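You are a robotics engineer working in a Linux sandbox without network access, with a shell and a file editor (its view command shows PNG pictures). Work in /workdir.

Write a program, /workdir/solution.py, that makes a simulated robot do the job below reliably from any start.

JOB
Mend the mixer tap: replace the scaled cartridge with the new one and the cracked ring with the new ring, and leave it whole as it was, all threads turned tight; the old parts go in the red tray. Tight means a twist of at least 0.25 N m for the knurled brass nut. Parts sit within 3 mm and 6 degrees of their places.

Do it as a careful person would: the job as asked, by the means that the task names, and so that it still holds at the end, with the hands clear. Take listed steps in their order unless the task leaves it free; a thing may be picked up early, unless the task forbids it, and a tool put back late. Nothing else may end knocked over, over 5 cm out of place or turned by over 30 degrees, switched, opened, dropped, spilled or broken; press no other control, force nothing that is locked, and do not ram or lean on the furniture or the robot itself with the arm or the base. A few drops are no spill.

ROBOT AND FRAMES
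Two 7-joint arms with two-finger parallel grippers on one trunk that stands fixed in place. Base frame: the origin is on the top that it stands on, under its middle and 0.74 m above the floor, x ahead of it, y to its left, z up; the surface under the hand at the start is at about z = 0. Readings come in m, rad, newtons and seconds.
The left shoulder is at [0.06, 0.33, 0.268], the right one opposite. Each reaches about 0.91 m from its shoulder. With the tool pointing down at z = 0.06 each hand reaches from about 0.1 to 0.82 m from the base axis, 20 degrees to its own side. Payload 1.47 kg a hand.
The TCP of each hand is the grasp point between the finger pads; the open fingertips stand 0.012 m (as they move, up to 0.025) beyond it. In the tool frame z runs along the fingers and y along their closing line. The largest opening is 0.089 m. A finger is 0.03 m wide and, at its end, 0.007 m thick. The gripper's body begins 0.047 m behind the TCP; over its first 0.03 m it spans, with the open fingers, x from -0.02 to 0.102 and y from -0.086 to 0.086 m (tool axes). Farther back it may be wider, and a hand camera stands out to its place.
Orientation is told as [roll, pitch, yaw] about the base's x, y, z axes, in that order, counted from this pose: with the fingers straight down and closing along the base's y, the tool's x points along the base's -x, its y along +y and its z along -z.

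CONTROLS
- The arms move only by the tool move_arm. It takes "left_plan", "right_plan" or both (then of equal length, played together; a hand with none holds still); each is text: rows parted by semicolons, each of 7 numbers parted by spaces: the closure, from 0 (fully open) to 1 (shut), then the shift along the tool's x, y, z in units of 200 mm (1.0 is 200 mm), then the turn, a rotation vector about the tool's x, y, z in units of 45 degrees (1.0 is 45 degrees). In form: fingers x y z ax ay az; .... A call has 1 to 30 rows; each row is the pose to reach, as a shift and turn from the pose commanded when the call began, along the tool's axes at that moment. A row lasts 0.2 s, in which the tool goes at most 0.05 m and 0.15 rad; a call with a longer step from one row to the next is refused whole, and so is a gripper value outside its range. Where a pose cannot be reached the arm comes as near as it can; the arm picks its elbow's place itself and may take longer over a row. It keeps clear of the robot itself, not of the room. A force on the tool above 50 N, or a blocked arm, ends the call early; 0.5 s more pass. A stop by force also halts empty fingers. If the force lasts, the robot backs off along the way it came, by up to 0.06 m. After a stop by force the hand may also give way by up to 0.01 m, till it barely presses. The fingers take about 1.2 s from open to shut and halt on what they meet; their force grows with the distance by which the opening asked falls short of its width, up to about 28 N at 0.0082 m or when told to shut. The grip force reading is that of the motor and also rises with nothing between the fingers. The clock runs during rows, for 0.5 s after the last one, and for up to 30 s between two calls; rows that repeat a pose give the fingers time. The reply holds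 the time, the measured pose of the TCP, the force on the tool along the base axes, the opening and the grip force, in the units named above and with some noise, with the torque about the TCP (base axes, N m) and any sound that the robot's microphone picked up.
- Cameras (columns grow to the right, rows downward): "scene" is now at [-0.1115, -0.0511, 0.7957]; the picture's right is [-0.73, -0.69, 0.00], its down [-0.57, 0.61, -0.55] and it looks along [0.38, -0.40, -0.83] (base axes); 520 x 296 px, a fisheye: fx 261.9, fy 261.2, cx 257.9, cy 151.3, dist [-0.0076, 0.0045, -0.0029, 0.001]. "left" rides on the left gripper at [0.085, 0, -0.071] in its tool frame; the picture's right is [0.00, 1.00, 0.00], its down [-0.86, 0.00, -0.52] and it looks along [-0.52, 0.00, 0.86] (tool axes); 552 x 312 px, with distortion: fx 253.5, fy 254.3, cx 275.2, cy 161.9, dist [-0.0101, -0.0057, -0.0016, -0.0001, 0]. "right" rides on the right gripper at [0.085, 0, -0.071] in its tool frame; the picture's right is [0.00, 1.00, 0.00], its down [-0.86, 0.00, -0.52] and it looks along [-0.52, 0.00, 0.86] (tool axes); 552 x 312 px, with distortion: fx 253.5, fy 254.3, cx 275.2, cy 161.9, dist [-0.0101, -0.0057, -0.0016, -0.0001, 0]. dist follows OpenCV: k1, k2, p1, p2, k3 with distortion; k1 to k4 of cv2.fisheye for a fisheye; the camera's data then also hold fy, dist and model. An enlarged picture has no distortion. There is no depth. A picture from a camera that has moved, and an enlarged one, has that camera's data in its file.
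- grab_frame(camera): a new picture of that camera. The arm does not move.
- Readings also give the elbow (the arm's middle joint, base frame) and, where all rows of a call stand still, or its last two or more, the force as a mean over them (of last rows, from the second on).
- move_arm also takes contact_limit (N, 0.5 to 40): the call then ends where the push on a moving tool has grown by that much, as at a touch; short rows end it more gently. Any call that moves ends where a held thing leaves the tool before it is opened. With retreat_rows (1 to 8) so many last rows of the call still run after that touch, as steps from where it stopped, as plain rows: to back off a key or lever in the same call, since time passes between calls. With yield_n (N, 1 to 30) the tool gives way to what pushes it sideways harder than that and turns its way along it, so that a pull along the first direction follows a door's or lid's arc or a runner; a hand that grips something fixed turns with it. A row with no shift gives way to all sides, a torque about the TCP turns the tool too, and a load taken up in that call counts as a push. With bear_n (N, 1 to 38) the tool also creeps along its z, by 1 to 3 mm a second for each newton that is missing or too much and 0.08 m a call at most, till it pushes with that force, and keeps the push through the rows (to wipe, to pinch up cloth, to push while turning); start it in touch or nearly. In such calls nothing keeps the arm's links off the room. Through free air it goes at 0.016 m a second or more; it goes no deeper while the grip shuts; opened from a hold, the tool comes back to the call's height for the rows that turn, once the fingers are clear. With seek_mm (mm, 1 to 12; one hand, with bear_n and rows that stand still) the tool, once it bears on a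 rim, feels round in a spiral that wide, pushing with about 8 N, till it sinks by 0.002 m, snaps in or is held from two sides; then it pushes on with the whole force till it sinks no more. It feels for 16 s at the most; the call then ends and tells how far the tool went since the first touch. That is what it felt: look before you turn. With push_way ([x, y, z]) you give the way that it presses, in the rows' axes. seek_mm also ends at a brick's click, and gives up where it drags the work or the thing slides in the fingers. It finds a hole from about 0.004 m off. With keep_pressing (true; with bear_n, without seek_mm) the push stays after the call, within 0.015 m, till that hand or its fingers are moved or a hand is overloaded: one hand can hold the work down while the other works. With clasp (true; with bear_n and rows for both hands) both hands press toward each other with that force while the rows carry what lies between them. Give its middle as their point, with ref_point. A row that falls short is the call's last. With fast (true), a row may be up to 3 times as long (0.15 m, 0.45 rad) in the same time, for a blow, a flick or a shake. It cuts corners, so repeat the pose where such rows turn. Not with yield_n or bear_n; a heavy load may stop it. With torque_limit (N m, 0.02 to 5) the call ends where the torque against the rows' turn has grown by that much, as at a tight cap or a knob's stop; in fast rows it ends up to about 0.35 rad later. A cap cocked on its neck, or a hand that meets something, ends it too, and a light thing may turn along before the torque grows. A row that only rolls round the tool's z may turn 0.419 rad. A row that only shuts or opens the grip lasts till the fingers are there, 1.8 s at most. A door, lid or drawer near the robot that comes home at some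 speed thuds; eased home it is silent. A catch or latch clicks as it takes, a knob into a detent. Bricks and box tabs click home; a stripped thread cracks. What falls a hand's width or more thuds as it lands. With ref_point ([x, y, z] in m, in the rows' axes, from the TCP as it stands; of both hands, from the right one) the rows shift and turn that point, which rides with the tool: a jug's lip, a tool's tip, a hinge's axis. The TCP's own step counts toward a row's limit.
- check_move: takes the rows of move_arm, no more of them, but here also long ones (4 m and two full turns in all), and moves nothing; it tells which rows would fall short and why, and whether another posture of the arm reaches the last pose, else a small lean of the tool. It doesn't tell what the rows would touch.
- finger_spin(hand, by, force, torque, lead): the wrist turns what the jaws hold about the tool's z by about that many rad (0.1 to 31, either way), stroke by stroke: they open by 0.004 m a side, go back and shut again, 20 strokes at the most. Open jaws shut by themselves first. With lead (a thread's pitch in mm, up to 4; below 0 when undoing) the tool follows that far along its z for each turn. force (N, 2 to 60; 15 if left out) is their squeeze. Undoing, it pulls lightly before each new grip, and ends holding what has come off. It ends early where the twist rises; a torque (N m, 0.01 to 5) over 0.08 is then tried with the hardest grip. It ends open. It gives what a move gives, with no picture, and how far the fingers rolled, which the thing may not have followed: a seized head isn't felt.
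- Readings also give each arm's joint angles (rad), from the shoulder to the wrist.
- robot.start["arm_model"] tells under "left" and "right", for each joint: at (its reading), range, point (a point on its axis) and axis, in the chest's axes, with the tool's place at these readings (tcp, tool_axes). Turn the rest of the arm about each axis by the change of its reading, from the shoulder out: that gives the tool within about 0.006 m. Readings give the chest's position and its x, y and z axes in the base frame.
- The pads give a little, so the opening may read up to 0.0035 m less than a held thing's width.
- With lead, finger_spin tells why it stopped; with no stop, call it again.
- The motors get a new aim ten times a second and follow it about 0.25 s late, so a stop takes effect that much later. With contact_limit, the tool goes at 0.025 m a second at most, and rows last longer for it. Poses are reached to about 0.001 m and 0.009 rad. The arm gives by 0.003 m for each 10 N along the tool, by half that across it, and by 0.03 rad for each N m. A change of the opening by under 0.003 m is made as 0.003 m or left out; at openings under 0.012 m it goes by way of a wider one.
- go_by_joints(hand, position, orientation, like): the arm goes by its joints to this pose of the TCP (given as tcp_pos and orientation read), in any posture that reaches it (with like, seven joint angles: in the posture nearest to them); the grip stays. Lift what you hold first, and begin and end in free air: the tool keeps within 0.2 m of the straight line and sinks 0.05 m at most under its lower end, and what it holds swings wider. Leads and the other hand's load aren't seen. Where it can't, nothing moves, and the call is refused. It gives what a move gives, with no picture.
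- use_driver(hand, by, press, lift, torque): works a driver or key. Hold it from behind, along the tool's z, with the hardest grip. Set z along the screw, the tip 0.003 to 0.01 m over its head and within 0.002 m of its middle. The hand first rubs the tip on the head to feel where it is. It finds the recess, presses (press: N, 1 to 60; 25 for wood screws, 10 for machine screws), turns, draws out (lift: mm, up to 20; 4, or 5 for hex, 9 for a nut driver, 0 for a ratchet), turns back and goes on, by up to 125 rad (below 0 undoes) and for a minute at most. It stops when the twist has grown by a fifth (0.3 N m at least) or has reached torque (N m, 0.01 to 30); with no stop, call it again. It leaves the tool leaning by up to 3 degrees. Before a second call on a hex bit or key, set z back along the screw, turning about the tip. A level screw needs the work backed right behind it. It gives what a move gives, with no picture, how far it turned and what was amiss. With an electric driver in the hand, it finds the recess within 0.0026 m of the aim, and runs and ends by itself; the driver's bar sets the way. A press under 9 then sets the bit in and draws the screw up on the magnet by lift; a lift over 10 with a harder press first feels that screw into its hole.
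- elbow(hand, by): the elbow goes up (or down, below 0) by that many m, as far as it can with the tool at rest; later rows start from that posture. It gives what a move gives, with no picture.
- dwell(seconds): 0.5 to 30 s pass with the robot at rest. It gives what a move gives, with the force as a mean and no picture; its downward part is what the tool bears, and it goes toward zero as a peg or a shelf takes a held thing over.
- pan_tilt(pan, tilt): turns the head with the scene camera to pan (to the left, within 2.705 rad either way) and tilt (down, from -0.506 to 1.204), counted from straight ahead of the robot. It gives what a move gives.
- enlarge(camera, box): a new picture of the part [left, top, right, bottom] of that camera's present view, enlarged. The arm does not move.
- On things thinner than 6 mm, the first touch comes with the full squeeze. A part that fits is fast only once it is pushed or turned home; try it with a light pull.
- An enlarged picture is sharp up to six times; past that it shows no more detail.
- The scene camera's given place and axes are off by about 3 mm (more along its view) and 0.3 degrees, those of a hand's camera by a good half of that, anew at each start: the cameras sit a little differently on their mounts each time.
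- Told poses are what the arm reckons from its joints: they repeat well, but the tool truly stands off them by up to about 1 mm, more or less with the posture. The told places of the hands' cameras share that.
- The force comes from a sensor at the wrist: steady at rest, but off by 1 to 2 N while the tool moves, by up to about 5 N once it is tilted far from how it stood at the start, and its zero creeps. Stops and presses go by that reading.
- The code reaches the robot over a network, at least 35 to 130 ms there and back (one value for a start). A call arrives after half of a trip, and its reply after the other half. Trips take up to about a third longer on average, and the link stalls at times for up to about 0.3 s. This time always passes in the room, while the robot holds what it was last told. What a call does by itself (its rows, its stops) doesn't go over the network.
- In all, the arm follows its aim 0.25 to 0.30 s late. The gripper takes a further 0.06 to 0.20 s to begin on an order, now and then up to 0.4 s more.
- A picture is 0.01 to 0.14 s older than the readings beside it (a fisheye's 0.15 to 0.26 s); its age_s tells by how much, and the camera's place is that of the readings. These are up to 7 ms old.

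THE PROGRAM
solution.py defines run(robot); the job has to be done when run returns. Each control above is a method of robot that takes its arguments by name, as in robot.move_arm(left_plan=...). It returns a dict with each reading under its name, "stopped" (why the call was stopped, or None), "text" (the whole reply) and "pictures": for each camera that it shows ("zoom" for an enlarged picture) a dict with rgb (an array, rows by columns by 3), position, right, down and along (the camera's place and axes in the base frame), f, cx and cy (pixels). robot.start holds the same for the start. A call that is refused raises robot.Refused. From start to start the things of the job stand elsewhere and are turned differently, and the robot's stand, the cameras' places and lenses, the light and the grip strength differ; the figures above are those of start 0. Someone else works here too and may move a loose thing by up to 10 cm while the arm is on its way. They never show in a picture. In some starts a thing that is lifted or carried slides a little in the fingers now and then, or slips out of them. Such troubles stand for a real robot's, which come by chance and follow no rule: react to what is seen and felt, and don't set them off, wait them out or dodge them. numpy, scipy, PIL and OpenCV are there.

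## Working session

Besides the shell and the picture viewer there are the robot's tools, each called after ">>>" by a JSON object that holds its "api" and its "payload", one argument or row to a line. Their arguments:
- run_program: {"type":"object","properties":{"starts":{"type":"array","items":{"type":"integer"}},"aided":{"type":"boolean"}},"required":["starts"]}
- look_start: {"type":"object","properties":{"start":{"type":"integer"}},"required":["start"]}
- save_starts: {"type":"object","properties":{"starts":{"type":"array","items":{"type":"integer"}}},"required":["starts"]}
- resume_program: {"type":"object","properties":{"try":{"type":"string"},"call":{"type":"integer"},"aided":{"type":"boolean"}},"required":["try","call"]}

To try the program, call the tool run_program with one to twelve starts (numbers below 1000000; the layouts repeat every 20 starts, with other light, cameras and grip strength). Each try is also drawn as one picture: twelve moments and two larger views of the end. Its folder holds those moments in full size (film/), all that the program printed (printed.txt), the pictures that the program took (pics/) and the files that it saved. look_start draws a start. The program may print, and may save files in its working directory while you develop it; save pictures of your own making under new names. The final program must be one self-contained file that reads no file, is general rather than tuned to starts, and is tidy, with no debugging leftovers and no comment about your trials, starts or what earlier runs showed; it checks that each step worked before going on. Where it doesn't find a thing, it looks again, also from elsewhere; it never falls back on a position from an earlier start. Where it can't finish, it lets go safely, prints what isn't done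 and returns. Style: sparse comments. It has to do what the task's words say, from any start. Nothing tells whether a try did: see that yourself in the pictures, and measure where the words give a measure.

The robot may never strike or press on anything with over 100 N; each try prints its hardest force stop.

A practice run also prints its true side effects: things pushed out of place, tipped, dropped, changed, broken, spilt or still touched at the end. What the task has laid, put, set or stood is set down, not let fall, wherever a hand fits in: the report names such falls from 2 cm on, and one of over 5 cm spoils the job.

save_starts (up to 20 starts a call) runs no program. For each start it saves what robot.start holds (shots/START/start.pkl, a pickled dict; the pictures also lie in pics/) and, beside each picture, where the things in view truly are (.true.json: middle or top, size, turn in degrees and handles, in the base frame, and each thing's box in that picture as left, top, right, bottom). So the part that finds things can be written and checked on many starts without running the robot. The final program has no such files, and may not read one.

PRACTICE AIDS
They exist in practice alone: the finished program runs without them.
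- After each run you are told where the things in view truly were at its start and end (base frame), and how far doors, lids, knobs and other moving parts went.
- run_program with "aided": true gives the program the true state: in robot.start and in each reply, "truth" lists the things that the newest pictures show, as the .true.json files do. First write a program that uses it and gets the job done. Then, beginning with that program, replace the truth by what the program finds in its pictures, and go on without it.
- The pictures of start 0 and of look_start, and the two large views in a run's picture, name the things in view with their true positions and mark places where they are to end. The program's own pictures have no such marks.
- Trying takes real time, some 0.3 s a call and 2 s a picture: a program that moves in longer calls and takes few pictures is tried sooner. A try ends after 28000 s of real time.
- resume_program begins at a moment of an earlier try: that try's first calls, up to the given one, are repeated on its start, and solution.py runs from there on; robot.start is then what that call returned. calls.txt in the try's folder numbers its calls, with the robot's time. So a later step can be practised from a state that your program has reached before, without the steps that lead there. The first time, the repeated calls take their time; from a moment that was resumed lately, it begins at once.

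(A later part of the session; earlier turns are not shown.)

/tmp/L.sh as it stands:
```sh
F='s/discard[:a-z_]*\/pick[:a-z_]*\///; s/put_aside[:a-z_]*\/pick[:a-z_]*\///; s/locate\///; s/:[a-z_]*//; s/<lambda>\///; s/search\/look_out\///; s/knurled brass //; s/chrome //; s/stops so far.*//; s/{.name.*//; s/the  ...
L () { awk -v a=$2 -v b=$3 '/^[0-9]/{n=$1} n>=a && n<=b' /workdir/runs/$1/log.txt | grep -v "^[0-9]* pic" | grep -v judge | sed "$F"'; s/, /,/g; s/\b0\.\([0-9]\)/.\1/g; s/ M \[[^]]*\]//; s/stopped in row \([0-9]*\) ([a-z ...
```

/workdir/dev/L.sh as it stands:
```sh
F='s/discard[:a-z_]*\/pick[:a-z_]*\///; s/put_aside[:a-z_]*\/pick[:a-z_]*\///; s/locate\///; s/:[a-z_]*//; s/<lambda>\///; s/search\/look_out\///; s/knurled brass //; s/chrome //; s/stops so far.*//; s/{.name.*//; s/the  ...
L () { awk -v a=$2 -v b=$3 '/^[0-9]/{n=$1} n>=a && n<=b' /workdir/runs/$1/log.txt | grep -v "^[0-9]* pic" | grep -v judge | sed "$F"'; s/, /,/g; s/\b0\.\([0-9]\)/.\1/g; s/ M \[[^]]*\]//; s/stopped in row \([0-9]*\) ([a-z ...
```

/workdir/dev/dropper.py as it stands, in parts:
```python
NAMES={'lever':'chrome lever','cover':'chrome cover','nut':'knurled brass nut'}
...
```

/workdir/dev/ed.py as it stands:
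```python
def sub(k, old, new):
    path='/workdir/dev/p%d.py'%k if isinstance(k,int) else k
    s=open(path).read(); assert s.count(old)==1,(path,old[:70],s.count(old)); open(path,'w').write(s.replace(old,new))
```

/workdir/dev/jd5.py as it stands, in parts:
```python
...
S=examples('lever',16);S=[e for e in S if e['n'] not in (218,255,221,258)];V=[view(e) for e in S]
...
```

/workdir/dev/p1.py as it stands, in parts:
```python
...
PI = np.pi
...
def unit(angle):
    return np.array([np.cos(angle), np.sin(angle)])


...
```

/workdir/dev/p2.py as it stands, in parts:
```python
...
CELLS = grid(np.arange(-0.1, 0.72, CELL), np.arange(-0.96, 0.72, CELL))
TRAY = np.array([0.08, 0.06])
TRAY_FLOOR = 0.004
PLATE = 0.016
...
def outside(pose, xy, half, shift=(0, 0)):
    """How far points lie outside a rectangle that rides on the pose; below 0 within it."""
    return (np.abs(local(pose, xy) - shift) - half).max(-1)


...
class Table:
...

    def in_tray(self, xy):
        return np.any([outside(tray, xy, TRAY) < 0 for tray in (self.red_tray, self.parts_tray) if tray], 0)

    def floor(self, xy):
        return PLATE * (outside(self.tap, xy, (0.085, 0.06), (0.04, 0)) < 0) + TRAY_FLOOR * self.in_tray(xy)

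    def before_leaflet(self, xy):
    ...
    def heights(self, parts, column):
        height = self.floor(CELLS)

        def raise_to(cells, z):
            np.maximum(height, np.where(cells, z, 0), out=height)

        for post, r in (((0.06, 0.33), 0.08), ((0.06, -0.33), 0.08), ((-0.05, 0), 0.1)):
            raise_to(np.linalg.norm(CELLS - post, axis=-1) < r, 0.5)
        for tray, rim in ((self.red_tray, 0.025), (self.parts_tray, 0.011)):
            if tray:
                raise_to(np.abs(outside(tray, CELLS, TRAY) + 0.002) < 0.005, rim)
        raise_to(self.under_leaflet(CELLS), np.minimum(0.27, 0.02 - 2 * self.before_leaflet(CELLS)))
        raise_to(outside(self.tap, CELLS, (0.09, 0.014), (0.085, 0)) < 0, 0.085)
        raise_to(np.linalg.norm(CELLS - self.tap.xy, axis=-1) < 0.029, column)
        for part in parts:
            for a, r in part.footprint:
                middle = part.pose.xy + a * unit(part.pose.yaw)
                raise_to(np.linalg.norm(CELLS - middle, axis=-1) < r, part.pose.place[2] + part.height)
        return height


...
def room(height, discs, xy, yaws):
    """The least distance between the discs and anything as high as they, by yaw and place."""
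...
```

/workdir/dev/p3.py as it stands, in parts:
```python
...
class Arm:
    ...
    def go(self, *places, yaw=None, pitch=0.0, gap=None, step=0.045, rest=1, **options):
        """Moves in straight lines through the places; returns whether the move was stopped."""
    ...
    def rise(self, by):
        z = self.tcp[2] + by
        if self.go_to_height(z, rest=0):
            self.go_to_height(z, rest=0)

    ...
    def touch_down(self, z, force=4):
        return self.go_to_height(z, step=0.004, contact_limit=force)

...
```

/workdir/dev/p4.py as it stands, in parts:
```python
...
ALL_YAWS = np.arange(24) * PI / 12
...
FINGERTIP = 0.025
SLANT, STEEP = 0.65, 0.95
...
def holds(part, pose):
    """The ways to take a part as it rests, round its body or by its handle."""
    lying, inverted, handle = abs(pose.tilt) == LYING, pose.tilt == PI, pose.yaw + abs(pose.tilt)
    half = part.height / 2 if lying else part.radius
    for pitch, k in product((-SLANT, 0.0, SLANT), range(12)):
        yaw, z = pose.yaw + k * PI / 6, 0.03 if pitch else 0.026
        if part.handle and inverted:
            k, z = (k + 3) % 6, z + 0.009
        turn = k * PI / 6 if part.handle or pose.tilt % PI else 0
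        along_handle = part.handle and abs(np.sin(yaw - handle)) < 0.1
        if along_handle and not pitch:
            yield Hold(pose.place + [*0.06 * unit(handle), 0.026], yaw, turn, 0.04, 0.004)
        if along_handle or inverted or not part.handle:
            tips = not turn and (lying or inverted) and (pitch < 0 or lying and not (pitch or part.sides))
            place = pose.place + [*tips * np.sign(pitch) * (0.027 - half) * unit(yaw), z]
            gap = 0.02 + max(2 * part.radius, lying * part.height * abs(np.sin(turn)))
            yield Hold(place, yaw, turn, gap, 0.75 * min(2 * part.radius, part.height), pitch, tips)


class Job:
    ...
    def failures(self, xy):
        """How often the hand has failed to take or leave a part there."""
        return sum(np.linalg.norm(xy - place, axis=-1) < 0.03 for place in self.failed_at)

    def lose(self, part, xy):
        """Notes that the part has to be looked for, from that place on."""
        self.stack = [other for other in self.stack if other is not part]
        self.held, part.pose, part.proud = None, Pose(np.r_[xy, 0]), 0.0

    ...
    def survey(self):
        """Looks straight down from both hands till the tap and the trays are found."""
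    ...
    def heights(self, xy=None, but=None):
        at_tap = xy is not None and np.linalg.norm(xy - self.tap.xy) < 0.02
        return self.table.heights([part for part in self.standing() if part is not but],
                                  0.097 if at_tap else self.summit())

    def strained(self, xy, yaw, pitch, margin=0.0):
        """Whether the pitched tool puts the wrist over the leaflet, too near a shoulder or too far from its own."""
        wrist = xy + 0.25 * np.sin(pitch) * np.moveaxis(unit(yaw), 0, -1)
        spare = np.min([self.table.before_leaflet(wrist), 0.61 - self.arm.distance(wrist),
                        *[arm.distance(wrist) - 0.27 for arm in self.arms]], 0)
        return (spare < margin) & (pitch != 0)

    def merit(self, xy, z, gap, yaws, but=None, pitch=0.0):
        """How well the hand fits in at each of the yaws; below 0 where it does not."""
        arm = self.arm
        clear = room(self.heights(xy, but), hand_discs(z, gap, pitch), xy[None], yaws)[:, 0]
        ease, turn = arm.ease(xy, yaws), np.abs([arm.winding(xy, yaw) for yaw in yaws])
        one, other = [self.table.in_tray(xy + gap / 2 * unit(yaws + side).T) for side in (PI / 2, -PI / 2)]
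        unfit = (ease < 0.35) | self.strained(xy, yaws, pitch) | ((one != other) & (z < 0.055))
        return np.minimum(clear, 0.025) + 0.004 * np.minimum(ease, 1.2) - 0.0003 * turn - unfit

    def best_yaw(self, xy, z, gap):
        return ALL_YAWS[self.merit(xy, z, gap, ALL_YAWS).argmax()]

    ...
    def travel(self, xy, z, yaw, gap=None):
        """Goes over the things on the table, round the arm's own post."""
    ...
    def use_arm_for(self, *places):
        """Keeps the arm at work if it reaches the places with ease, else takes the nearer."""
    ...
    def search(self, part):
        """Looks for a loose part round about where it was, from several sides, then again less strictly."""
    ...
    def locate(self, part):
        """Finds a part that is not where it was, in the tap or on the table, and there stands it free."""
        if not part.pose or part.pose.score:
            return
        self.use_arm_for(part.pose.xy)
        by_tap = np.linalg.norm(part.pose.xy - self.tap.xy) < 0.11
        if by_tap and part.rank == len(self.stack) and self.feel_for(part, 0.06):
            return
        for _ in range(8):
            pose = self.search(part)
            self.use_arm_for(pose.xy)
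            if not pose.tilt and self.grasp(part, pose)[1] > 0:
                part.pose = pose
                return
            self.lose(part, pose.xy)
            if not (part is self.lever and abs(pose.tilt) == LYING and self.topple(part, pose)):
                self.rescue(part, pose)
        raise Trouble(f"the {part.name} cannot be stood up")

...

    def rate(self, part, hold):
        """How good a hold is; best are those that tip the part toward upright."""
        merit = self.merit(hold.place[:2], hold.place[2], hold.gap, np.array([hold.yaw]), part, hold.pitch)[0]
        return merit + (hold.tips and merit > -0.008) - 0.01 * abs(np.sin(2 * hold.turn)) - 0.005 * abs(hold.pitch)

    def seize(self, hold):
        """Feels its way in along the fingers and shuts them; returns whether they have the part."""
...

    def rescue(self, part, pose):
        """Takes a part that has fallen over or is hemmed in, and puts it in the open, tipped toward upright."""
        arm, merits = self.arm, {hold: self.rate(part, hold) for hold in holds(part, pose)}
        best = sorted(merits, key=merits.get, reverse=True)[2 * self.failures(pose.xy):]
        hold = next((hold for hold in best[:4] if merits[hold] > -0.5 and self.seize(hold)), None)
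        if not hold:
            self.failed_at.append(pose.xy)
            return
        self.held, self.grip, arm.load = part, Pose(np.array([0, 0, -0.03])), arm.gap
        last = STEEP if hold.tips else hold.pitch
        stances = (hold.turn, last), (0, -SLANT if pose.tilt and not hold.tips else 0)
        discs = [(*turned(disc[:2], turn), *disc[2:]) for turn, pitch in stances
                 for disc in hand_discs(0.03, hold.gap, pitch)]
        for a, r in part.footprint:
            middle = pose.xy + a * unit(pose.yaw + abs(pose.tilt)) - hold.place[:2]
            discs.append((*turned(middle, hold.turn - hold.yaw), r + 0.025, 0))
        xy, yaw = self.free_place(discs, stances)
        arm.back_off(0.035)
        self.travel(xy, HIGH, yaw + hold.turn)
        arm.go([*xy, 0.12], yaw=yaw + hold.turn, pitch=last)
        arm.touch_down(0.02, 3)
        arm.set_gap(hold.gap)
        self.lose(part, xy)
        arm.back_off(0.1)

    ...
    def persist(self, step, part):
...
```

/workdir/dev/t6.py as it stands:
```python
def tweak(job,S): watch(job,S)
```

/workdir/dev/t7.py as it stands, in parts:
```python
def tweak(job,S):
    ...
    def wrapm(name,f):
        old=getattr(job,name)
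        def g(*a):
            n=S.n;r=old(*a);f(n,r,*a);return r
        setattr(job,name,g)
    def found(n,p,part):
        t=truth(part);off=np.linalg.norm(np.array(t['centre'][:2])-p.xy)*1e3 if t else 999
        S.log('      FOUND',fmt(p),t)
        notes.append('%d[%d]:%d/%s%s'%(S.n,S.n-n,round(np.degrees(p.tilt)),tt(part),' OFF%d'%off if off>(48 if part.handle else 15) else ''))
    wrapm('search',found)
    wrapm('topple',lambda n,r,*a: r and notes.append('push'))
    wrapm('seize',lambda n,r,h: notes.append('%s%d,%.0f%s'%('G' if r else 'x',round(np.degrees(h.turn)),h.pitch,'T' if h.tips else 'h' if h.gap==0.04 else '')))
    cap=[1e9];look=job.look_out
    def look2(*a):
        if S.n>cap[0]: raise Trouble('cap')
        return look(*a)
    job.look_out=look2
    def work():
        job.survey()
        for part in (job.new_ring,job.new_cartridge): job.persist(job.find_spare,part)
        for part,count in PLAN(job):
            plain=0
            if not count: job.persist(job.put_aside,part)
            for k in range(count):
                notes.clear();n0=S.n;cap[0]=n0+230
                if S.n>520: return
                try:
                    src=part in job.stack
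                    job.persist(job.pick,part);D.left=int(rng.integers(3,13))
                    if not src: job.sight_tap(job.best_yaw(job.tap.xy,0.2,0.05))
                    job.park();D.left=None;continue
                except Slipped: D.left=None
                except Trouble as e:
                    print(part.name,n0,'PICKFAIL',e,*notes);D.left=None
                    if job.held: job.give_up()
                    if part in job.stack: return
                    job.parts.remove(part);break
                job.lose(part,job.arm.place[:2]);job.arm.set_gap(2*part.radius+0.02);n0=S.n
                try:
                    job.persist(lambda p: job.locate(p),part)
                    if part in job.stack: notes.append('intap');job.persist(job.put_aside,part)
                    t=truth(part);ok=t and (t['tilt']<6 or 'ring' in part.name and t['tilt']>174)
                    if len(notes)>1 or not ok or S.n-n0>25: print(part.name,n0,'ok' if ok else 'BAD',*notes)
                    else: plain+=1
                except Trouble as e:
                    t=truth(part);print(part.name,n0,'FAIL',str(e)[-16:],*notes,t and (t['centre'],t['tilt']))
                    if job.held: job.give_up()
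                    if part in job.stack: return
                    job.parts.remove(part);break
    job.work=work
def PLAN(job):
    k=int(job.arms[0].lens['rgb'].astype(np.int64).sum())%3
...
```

>>> {"api": "run_program", "payload": {
  "starts": [0,2,6,13,16,18],
  "aided": true
}}

```text
start 0: the program ran to its end; ended at 1096 s after 627 calls; force stops 0; side effects: none; picture: runs/035_start0/film.png
truly, at the start (base frame, m): mixer tap body middle [0.233, -0.371, 0.054], turned -100.0 degrees; new cartridge middle [0.262, -0.045, 0.037], turned -109.0 degrees; new ring middle [0.241, -0.112, 0.008], turned -109.0 degrees; chrome cover middle [0.244, -0.31, 0.113], turned -100.0 degrees; chrome lever middle [0.237, -0.345, 0.147], turned -100.0 degrees; scrap tray top [0.298, -0.698, 0.004], turned -53.0 degrees; leaflet middle [0.468, -0.294, 0.133], turned -86.0 degrees; parts tray middle [0.252, -0.079, 0.006], turned -109.0 degrees
truly, at the end (base frame, m): mixer tap body middle [0.233, -0.371, 0.054], turned -100.0 degrees; new cartridge middle [0.322, -0.529, 0.015], turned -141.0 degrees; new ring middle [0.078, -0.131, 0.004], turned -167.0 degrees; chrome cover middle [0.244, -0.31, 0.113], turned -100.0 degrees; chrome lever middle [0.351, 0.104, 0.015], turned 152.0 degrees; scrap tray top [0.298, -0.698, 0.004], turned -53.0 degrees; red tray middle [0.298, -0.698, 0.013], turned -53.0 degrees; leaflet middle [0.478, -0.295, 0.133], turned -87.0 degrees
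new cartridge 64 FAIL cap 79[15]:90/t90 203[124]:90/t90 ([0.301, -0.025, 0.018], 90)
lever 356 ok 369[8]:0/t0 G0,0 389[7]:0/t0
lever 399 FAIL cap 418[19]:180/t177 G0,0 451[18]:180/t177 G0,-1T 489[21]:-90/t90 OFF200 push 515[22]:90/t90 OFF200 push 541[22]:180/t90 OFF194 x0,0 G90,0 583[20]:-90/t90 OFF625 push 609[21]:-90/t90 OFF625 push ([0.352, 0.105, 0.015], 90)
finished
real 1232 sim 1094.9 calls 621

start 2: the program ran to its end; ended at 1198 s after 721 calls; force stops 0; side effects: mixer lever was dropped, not set down; picture: runs/035_start2/film.png
truly, at the start (base frame, m): mixer tap body middle [0.405, 0.065, 0.054], turned -126.0 degrees; new cartridge middle [0.407, 0.344, 0.037], turned -88.0 degrees; new ring middle [0.411, 0.274, 0.008], turned -88.0 degrees; chrome cover middle [0.441, 0.115, 0.113], turned -126.0 degrees; chrome lever middle [0.42, 0.087, 0.147], turned -126.0 degrees; scrap tray top [0.344, -0.27, 0.004], turned -76.0 degrees; red tray middle [0.344, -0.27, 0.013], turned -76.0 degrees; parts tray middle [0.41, 0.309, 0.006], turned -88.0 degrees; leaflet middle [0.632, -0.025, 0.133], turned -89.0 degrees
truly, at the end (base frame, m): mixer tap body middle [0.404, 0.066, 0.054], turned -125.0 degrees; new cartridge middle [0.407, 0.344, 0.037], turned -88.0 degrees; new ring middle [0.411, 0.274, 0.008], turned -88.0 degrees; knurled brass nut middle [0.44, 0.117, 0.111], turned -125.0 degrees; chrome lever middle [0.239, 0.202, 0.014], turned 178.0 degrees; scaled cartridge middle [0.438, 0.118, 0.111], turned -125.0 degrees; scrap tray top [0.344, -0.27, 0.004], turned -76.0 degrees; parts tray middle [0.41, 0.309, 0.006], turned -88.0 degrees; leaflet middle [0.632, -0.025, 0.133], turned -89.0 degrees
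lever 68 ok 86[18]:90/t90 G90,0h 120[20]:90/t90 push 133[8]:0/t0
lever 160 ok 173[8]:0/t0 G0,0h 194[7]:0/t0
lever 202 ok 223[21]:90/t90 push 234[6]:0/t0
lever 246 ok 264[18]:180/t177 G90,0h 296[18]:180/t177 G90,0 327[18]:180/t177 G0,-1T 363[22]:90/t90 push 382[12]:0/t0
cover 394 ok 416[16]:180/t180 G0,-1T 453[19]:90/t90 G0,0T 479[14]:0/t0
cover 490 FAIL cap ([0.677, 0.413, 0.018], 0)
finished
real 1298 sim 1197.9 calls 714

start 6: the program ran to its end; ended at 1141 s after 668 calls; force stops 0; side effects: none; picture: runs/035_start6/film.png
truly, at the start (base frame, m): mixer tap body middle [0.255, -0.184, 0.054], turned -94.0 degrees; new cartridge middle [0.244, 0.088, 0.037], turned -97.0 degrees; new ring middle [0.237, 0.018, 0.008], turned -97.0 degrees; chrome cover middle [0.26, -0.122, 0.113], turned -94.0 degrees; chrome lever middle [0.257, -0.157, 0.147], turned -94.0 degrees; leaflet middle [0.459, -0.196, 0.133], turned -87.0 degrees; parts tray middle [0.241, 0.053, 0.006], turned -97.0 degrees; red tray middle [0.271, -0.569, 0.013], turned -95.0 degrees
truly, at the end (base frame, m): mixer tap body middle [0.255, -0.184, 0.054], turned -94.0 degrees; new cartridge middle [0.369, 0.163, 0.033], turned -169.0 degrees; new ring middle [0.295, 0.105, 0.008], turned -70.0 degrees; chrome cover middle [0.26, -0.122, 0.113], turned -94.0 degrees; chrome lever middle [0.257, -0.157, 0.147], turned -94.0 degrees; parts tray middle [0.256, 0.055, 0.006], turned -96.0 degrees; leaflet middle [0.466, -0.197, 0.133], turned -88.0 degrees; red towel middle [0.349, 0.44, 0.023], its own corners [[0.388, 0.47, 0.006], [0.394, 0.557, 0.015], [0.361, 0.427, 0.056], [0.271, 0.323, 0.001]], 20% lying open
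new cartridge 62 ok 87[25]:90/t90 G0,0 117[15]:90/t90 G0,-1T 144[11]:0/t0
new cartridge 154 ok 169[15]:90/t89 x210,1 G210,0 207[15]:90/t90 G0,-1T 256[33]:0/t0
new cartridge 266 ok 282[16]:90/t90 G90,0 311[14]:90/t90 G0,-1T 338[11]:0/t0
new cartridge 349 ok 366[17]:90/t87 G180,0 395[15]:90/t90 G0,-1T 426[13]:0/t0
new ring 450 FAIL cap 440[10]:0/t0 471[21]:0/t0 479[8]:0/t0 488[9]:0/t0 497[9]:0/t0 625[128]:0/t0 ([0.295, 0.105, 0.008], 0)
finished
real 1072 sim 1140.5 calls 662

start 13: the program ran to its end; ended at 547 s after 329 calls; force stops 0; side effects: none; picture: runs/035_start13/film.png
truly, at the start (base frame, m): mixer tap body middle [0.339, 0.012, 0.054], turned -140.0 degrees; new cartridge middle [0.385, 0.347, 0.037], turned -79.0 degrees; new ring middle [0.399, 0.279, 0.008], turned -79.0 degrees; chrome cover middle [0.386, 0.051, 0.113], turned -140.0 degrees; chrome lever middle [0.359, 0.029, 0.147], turned -140.0 degrees; scrap tray top [0.396, -0.224, 0.004], turned -90.0 degrees; red tray middle [0.396, -0.224, 0.013], turned -90.0 degrees; leaflet middle [0.588, 0.079, 0.133], turned -87.0 degrees; parts tray middle [0.393, 0.313, 0.006], turned -79.0 degrees
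truly, at the end (base frame, m): mixer tap body middle [0.338, 0.012, 0.054], turned -140.0 degrees; new cartridge middle [0.385, 0.347, 0.037], turned -79.0 degrees; new ring middle [0.399, 0.279, 0.008], turned -79.0 degrees; knurled brass nut middle [0.317, 0.036, 0.029], turned -19.0 degrees; chrome cover middle [0.213, 0.095, 0.018], turned -165.0 degrees; chrome lever middle [0.303, 0.137, 0.014], turned -120.0 degrees; scaled cartridge middle [0.385, 0.053, 0.111], turned -140.0 degrees; cracked ring middle [0.386, 0.052, 0.116], turned -140.0 degrees; scrap tray top [0.396, -0.224, 0.004], turned -90.0 degrees; leaflet middle [0.588, 0.079, 0.133], turned -87.0 degrees; red tray middle [0.396, -0.224, 0.013], turned -90.0 degrees; parts tray middle [0.393, 0.313, 0.006], turned -79.0 degrees
nut 136 FAIL cap 155[14]:180/t180 x0,0 x0,1 x0,0 x0,0 194[13]:180/t180 x0,0 x0,0 x0,0 x0,0 ([0.317, 0.036, 0.029], 180)
finished
real 562 sim 547.0 calls 328

start 16: the program ran to its end; ended at 810 s after 526 calls; force stops 0; side effects: none; picture: runs/035_start16/film.png
truly, at the start (base frame, m): mixer tap body middle [0.284, -0.314, 0.054], turned -99.0 degrees; new cartridge middle [0.276, 0.068, 0.037], turned -85.0 degrees; new ring middle [0.285, -0.001, 0.008], turned -85.0 degrees; chrome cover middle [0.294, -0.253, 0.113], turned -99.0 degrees; chrome lever middle [0.289, -0.287, 0.147], turned -99.0 degrees; scrap tray top [0.25, -0.596, 0.004], turned -82.0 degrees; leaflet middle [0.489, -0.208, 0.133], turned -94.0 degrees; red tray middle [0.25, -0.596, 0.013], turned -82.0 degrees; parts tray middle [0.281, 0.034, 0.006], turned -85.0 degrees
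truly, at the end (base frame, m): mixer tap body middle [0.283, -0.315, 0.054], turned -98.0 degrees; new cartridge middle [0.276, 0.068, 0.037], turned -85.0 degrees; new ring middle [0.285, -0.001, 0.008], turned -85.0 degrees; knurled brass nut middle [0.369, -0.744, 0.013], turned -4.0 degrees; chrome cover middle [0.188, -0.108, 0.018], turned -104.0 degrees; chrome lever middle [0.29, -0.15, 0.014], turned -30.0 degrees; scaled cartridge middle [0.29, -0.253, 0.111], turned -98.0 degrees; cracked ring middle [0.291, -0.253, 0.116], turned -98.0 degrees; scrap tray top [0.25, -0.596, 0.004], turned -82.0 degrees; red tray middle [0.25, -0.596, 0.013], turned -82.0 degrees; red towel middle [0.398, 0.391, 0.023], its own corners [[0.438, 0.42, 0.006], [0.444, 0.508, 0.015], [0.411, 0.377, 0.056], [0.321, 0.273, 0.001]], 20% lying open
nut 136 ok 164[23]:90/t90 G270,0 198[18]:90/t90 G0,0T 225[13]:0/t0
nut 277 FAIL cap 447[170]:180/t180 G0,-1T 509[48]:90/t90 G0,0T ([0.369, -0.744, 0.013], 0)
finished
real 933 sim 809.8 calls 522

start 18: the program ran to its end; ended at 563 s after 347 calls; force stops 0; side effects: mixer nut was dropped, not set down; picture: runs/035_start18/film.png
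truly, at the start (base frame, m): mixer tap body middle [0.201, -0.033, 0.054], turned -109.0 degrees; new cartridge middle [0.348, 0.287, 0.037], turned -68.0 degrees; new ring middle [0.375, 0.222, 0.008], turned -68.0 degrees; chrome cover middle [0.221, 0.026, 0.113], turned -109.0 degrees; chrome lever middle [0.209, -0.007, 0.147], turned -109.0 degrees; scrap tray top [0.314, -0.291, 0.004], turned -104.0 degrees; leaflet middle [0.536, -0.145, 0.133], turned -97.0 degrees; parts tray middle [0.362, 0.255, 0.006], turned -68.0 degrees; red tray middle [0.314, -0.291, 0.013], turned -104.0 degrees
truly, at the end (base frame, m): mixer tap body middle [0.2, -0.032, 0.054], turned -109.0 degrees; new cartridge middle [0.348, 0.287, 0.037], turned -68.0 degrees; new ring middle [0.375, 0.222, 0.008], turned -68.0 degrees; knurled brass nut middle [0.448, 0.24, 0.02], turned -172.0 degrees; chrome cover middle [0.248, 0.155, 0.018], turned -60.0 degrees; chrome lever middle [0.332, 0.061, 0.014], turned -90.0 degrees; scaled cartridge middle [0.219, 0.027, 0.111], turned -109.0 degrees; cracked ring middle [0.22, 0.026, 0.116], turned -109.0 degrees; scrap tray top [0.314, -0.291, 0.004], turned -104.0 degrees; parts tray middle [0.362, 0.255, 0.006], turned -68.0 degrees; leaflet middle [0.536, -0.145, 0.133], turned -97.0 degrees; red towel middle [0.448, 0.641, 0.023], its own corners [[0.488, 0.67, 0.006], [0.494, 0.758, 0.015], [0.461, 0.627, 0.056], [0.37, 0.523, 0.001]], 20% lying open
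nut 137 ok 158[21]:90/t90 G0,0T 180[14]:0/t0
nut 191 ok 210[14]:180/t180 G0,-1T 247[23]:90/t90 G0,0T 275[14]:0/t0
nut 329 BAD 342[13]:0/t19
finished
real 551 sim 563.0 calls 342
```

```bash
cd /workdir && . dev/L.sh; L 035_start6 436 482 170 | grep -v "travel r"; echo; L 035_start0 58 82 170 | grep -v "travel r"; grep RAISE runs/035_start0/log.txt | sort | uniq -c
```

```text
 FOUND (274.4 54.8 4.0 y0.0 s0.66) 
 fit ring_outline (274.4 54.8 4.0 y0.0 s0.66) -> (274.8 54.8 4.0 y0.0 s0.46)
445 906.4 pick/reach_round r cl [.2749,.0541,.0301] [.003,.0,-.007] F [.3,-.4,.0] g .0496 0
 fit ring_outline (274.8 54.8 4.0 y0.0 s0.46) -> (275.3 54.8 4.0 y0.0 s0.31)
 fit ring_outline (275.3 54.8 4.0 y0.0 s0.31) -> (275.6 54.8 3.6 y0.0 s0.31)
447 908.4 pick r [.2751,.0542,.0304] [.005,.0,-.007] F [.3,-.3,.2] g .034 28
 TRUTH new ring [.274,.056,.178] -95.0 0 [.174,.182]
 TESTDROP new ring 3
 RAISE Slipped it slipped out of the fingers sight_tap/travel
450 914.2 r [.2819,-.0649,.1998] [-.002,.0,-.292] F [.4,-.2,.0] g .054 0
 FOUND (294.5 105.2 4.0 y0.0 s0.65) 
 FOUND (294.9 105.0 4.0 y0.0 s0.65) 

59 82.9 pick/reach_round r cl [.2638,-.0457,.0749] [.002,.005,2.787] F [-.1,.2,.2] g .0308 0
 fit cartridge_outline (263.8 -45.5 4.0 y-110.3 s0.31) -> (263.5 -45.3 4.0 y-107.4 s0.29)
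 fit cartridge_outline (263.5 -45.3 4.0 y-107.4 s0.29) -> (263.5 -45.3 4.0 y-107.4 s0.29)
61 85.3 pick r [.2638,-.0456,.075] [.002,.005,2.787] F [.0,.5,.2] g .0092 28
 TRUTH new cartridge [.263,-.045,.162] -110.0 0 [.129,.195]
 TESTDROP new cartridge 0
 RAISE Slipped it slipped out of the fingers sight_tap/travel
64 90.4 r [.2637,-.0921,.1998] [-.002,-.002,2.756] F [-.2,.4,.0] g .058 0
 FOUND (302.8 -26.1 4.0 y-148.5 s0.48 t90) 
      1       RAISE Slipped it slipped out of the fingers park/set_down:lever/travel
      4       RAISE Slipped it slipped out of the fingers sight_tap/travel
      1       RAISE Trouble cap locate/search:lever
      1       RAISE Trouble cap locate/search:new_cartridge
```

```bash
cd /workdir && for r in 035_start0 035_start6; do grep -B4 "TRUTH leaflet\|TRUTH parts tray" runs/$r/log.txt | grep -v "pic" | sed 's/ M \[[^]]*\]//; s/locate\///' | cut -c1-190 | tail -22; echo; done; grep -h "leant\|hardest" runs/035*/log.txt | head -3 | cut -c1-300
```

```text
354 556.7 park/set_down:lever/travel r   [0.2686, -0.3072, 0.1996] [-0.002, 0.0, -1.745] F [-0.2, -0.2, -1.0] g 0.038 28
      TRUTH chrome lever [0.262, -0.342, 0.186] -100.0 0 [0.172, 0.2]
      TESTDROP lever 2
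355 559.2 park/set_down:lever/travel r   [0.2897, -0.2164, 0.1999] [0.0, 0.0, -1.424] F [-0.4, -0.7, -0.2] g 0.05 0
      TRUTH leaflet [0.47, -0.294, 0.133] -86.0 0 [0.0, 0.265]
--
      FOUND (338.2 -206.9 0.0 y-70.4 s1.00) {'name': 'chrome lever', 'centre': [0.35, -0.24, 0.014], 'size': [0.108, 0.038, 0.028], 'yaw': -70.0, 'tilt': 0, 'foot_top_z': [0.0, 0.028]}
370 580.3 rescue:lever/<genexpr>/seize/travel r   [0.3381, -0.2071, 0.2604] [0.0, -0.002, -1.231] F [-0.2, 0.0, -0.4] g 0.058 0
371 581.3 rescue:lever/<genexpr>/seize r   [0.3381, -0.2071, 0.2602] [0.0, -0.002, -1.231] F [-0.1, -0.2, -0.4] g 0.058 0
372 591.4 rescue:lever/<genexpr>/seize r  {'contact_limit': 5} [0.3382, -0.2063, 0.0263] [0.0, -0.002, -1.231] F [-0.4, 0.0, 0.3] g 0.058 0
      TRUTH leaflet [0.477, -0.295, 0.133] -87.0 0 [0.0, 0.265]

      TRUTH new ring [0.238, 0.02, 0.008] -96.0 0 [0.004, 0.012]
181 349.0 rescue:new_cartridge/<genexpr>/seize r   [0.2612, 0.146, 0.0356] [-0.003, -0.002, -1.499] F [-2.1, -1.0, 5.7] g 0.0352 28
      TRUTH new cartridge [0.259, 0.147, 0.016] -19.0 88 [-0.002, 0.033]
      TRUTH new ring [0.246, 0.023, 0.008] -98.0 0 [0.004, 0.012]
      TRUTH parts tray [0.251, 0.056, 0.006] -98.0 0 [0.0, 0.011]
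182 352.1 rescue:new_cartridge r   [0.2611, 0.1438, 0.2595] [-0.002, -0.007, -1.501] F [0.1, -0.6, -0.7] g 0.0352 28
      TRUTH new cartridge [0.259, 0.145, 0.239] -21.0 88 [0.221, 0.258]
      TRUTH new ring [0.246, 0.019, 0.008] -98.0 0 [0.004, 0.012]
      TRUTH parts tray [0.251, 0.052, 0.006] -98.0 0 [0.0, 0.011]
--
284 564.3 rescue:new_cartridge/<genexpr>/seize/travel r   [0.3453, -0.083, 0.2606] [0.001, 0.007, -0.136] F [0.4, -0.4, 0.1] g 0.086 0
285 565.4 rescue:new_cartridge/<genexpr>/seize r   [0.3452, -0.083, 0.2604] [0.004, -0.006, -0.136] F [0.2, -0.3, 0.1] g 0.086 0
286 575.5 rescue:new_cartridge/<genexpr>/seize r  {'contact_limit': 5} [0.3448, -0.0833, 0.0259] [0.004, -0.006, -0.136] F [0.2, -0.3, 0.2] g 0.086 0
      TRUTH new cartridge [0.348, -0.084, 0.016] -7.0 90 [-0.006, 0.038]
      TRUTH leaflet [0.465, -0.196, 0.133] -88.0 0 [0.0, 0.265]
--
370 752.2 rescue:new_cartridge/<genexpr>/seize r  {'contact_limit': 5} [0.2077, -0.014, 0.0324] [0.0, -0.002, -1.684] F [-0.5, 0.1, 1.7] g 0.058 0 stopped in row 25 (right hand): the force o
371 754.0 rescue:new_cartridge/<genexpr>/seize r   [0.2087, -0.013, 0.0361] [0.0, 0.002, -1.681] F [-0.6, -1.0, 9.1] g 0.03 28
      TRUTH new cartridge [0.21, -0.012, 0.02] -3.0 87 [-0.004, 0.044]
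      TRUTH new ring [0.275, 0.055, 0.008] -95.0 0 [0.004, 0.012]
      TRUTH parts tray [0.256, 0.056, 0.006] -96.0 0 [0.0, 0.011]
```

```bash
cd /workdir && python3 - <<'E'
import sys;sys.path.insert(0,'dev')
from ed import sub
sub(2,'''    def in_tray(self, xy):
        return np.any([outside(tray, xy, TRAY) < 0 for tray in (self.red_tray, self.parts_tray) if tray], 0)

    def floor(self, xy):
        return PLATE * (outside(self.tap, xy, (0.085, 0.06), (0.04, 0)) < 0) + TRAY_FLOOR * self.in_tray(xy)
''','''    def trays(self):
        return [(tray, rim) for tray, rim in ((self.red_tray, 0.025), (self.parts_tray, 0.011)) if tray]

    def rim(self, xy):
        """The height of the tray's rim round a place; 0 outside the trays."""
        return np.max([rim * (outside(tray, xy, TRAY) < 0) for tray, rim in self.trays()], 0)

    def floor(self, xy):
        return PLATE * (outside(self.tap, xy, (0.085, 0.06), (0.04, 0)) < 0) + TRAY_FLOOR * (self.rim(xy) > 0)
''')
sub(2,'''        for tray, rim in ((self.red_tray, 0.025), (self.parts_tray, 0.011)):
            if tray:
                raise_to(np.abs(outside(tray, CELLS, TRAY) + 0.002) < 0.005, rim)
''','''        for tray, rim in self.trays():
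            raise_to(np.abs(outside(tray, CELLS, TRAY) + 0.002) < 0.005, rim)
''')
sub(4,'''        one, other = [self.table.in_tray(xy + gap / 2 * unit(yaws + side).T) for side in (PI / 2, -PI / 2)]
        unfit = (ease < 0.35) | self.strained(xy, yaws, pitch) | ((one != other) & (z < 0.055))
''','''        rims = [self.table.rim(xy + gap / 2 * unit(yaws + side).T) for side in (PI / 2, -PI / 2)]
        unfit = (ease < 0.35) | self.strained(xy, yaws, pitch) | (np.ptp(rims, 0) > z - FINGERTIP - 0.005 * abs(pitch))
''')
sub(4,'''    for pitch, k in product((-SLANT, 0.0, SLANT), range(12)):
        yaw, z = pose.yaw + k * PI / 6, 0.03 if pitch else 0.026
''','''    raised = 0.007 * (pose.place[2] == TRAY_FLOOR and part.height > 0.02)
    for pitch, k in product((-SLANT, 0.0, SLANT), range(12)):
        yaw, z = pose.yaw + k * PI / 6, raised + (0.03 if pitch else 0.026)
''')
sub(4,'''    def rate(self, part, hold):''','''    def drag(self, part, pose):
        """Draws a part that cannot be taken away from what hems it in, with the fingertips on its top."""
        arm, floor, ways = self.arm, pose.place[2], unit(ALL_YAWS).T
        clear = room(self.heights(), [(0, 0, 0, floor + 0.004)], pose.xy + 0.012 * ways, [0])
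        way = ways[clear.argmax()]
        xy, z = pose.xy + 0.008 * way, floor + part.height + FINGERTIP
        self.travel(xy, z + 0.04, self.best_yaw(xy, z, 0), 0)
        if arm.touch_down(floor + FINGERTIP + 0.003):
            arm.go(arm.place + [*0.03 * way, 0], step=0.002, bear_n=4)
        else:
            self.failed_at.append(pose.xy)
        arm.rise(0.06)

    def rate(self, part, hold):''')
sub(4,'''    def rescue(self, part, pose):
        """Takes a part that has fallen over or is hemmed in, and puts it in the open, tipped toward upright."""
        arm, merits = self.arm, {hold: self.rate(part, hold) for hold in holds(part, pose)}
        best = sorted(merits, key=merits.get, reverse=True)[2 * self.failures(pose.xy):]
        hold = next((hold for hold in best[:4] if merits[hold] > -0.5 and self.seize(hold)), None)
        if not hold:
            self.failed_at.append(pose.xy)
            return
''','''    def rescue(self, part, pose, least):
        """Takes a part that has fallen over or is hemmed in, and puts it in the open, tipped toward upright."""
        arm, merits = self.arm, {hold: self.rate(part, hold) for hold in holds(part, pose)}
        best = sorted(merits, key=merits.get, reverse=True)[:3]
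        hold = next((hold for hold in best if merits[hold] > least and self.seize(hold)), None)
        if not hold:
            self.drag(part, pose)
            return
''')
sub(4,'''        for _ in range(8):
            pose = self.search(part)''','''        for k in range(9):
            pose = self.search(part)''')
sub(4,"self.rescue(part, pose)\n","self.rescue(part, pose, -0.012 - 0.005 * k)\n")
sub('dev/t7.py',"    wrapm('topple',","    wrapm('drag',lambda n,r,*a: notes.append('drag'))\n    wrapm('topple',")
sub('dev/t7.py',"cap[0]=n0+230","cap[0]=n0+260")
sub('dev/t7.py',"""                    if part in job.stack: return
                    job.parts.remove(part);break
    job.work""","""                    return
    job.work""")
E
grep -n "in_tray" dev/p?.py; dev/mk dev/dropper.py dev/t7.py
```

```text
(no output)
```

```bash
cd /workdir && cat > dev/t9.py <<'E'
def tweak(job,S):
    def truth(n): t=S.T.get(NAMES.get(n,n));return t['centre'],t['tilt']
    def test(part):
        job.use_arm_for(part.pose.xy);pose=part.pose;job.lose(part,pose.xy)
        a,b=truth(part.name),truth('parts tray');n=S.n;job.drag(part,pose)
        part.pose=job.search(part);print(part.name,n,a,truth(part.name),b[0],truth('parts tray')[0])
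    def work():
        job.survey()
        for part in (job.new_ring,job.new_cartridge): job.persist(job.find_spare,part)
        test(job.new_ring)
        for part in (job.lever,job.cover):
            job.persist(job.put_aside,part);test(part)
    job.work=work
E
dev/mk dev/dropper.py dev/t9.py
```

```text
(no output)
```

>>> {"api": "run_program", "payload": {
  "starts": [13],
  "aided": true
}}

```text
start 13: the program ran to its end; ended at 188 s after 138 calls; force stops 0; side effects: none; picture: runs/036_start13/film.png
truly, at the start (base frame, m): mixer tap body middle [0.339, 0.012, 0.054], turned -140.0 degrees; new cartridge middle [0.385, 0.347, 0.037], turned -79.0 degrees; new ring middle [0.399, 0.279, 0.008], turned -79.0 degrees; chrome cover middle [0.386, 0.051, 0.113], turned -140.0 degrees; chrome lever middle [0.359, 0.029, 0.147], turned -140.0 degrees; scrap tray top [0.396, -0.224, 0.004], turned -90.0 degrees; red tray middle [0.396, -0.224, 0.013], turned -90.0 degrees; leaflet middle [0.588, 0.079, 0.133], turned -87.0 degrees; parts tray middle [0.393, 0.313, 0.006], turned -79.0 degrees
truly, at the end (base frame, m): mixer tap body middle [0.338, 0.013, 0.054], turned -139.0 degrees; new cartridge middle [0.385, 0.347, 0.037], turned -79.0 degrees; new ring middle [0.415, 0.304, 0.008], turned -79.0 degrees; knurled brass nut middle [0.385, 0.053, 0.111], turned -139.0 degrees; chrome cover middle [0.186, 0.097, 0.018], turned -150.0 degrees; chrome lever middle [0.279, 0.153, 0.014], turned -120.0 degrees; scrap tray top [0.396, -0.224, 0.004], turned -90.0 degrees; parts tray middle [0.393, 0.313, 0.006], turned -79.0 degrees; leaflet middle [0.588, 0.079, 0.133], turned -87.0 degrees; red tray middle [0.396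, -0.224, 0.013], turned -90.0 degrees
new ring 56 ([0.399, 0.279, 0.008], 0) ([0.416, 0.304, 0.008], 0) [0.393, 0.313, 0.006] [0.393, 0.313, 0.006]
lever 89 ([0.304, 0.138, 0.014], 0) ([0.28, 0.152, 0.014], 0) [0.393, 0.313, 0.006] [0.393, 0.313, 0.006]
cover 120 ([0.201, 0.072, 0.018], 0) ([0.186, 0.096, 0.018], 0) [0.393, 0.313, 0.006] [0.393, 0.313, 0.006]
finished
real 149 sim 187.4 calls 138
```

```bash
cd /workdir && dev/mk dev/dropper.py dev/t6.py
```

```text
(no output)
```

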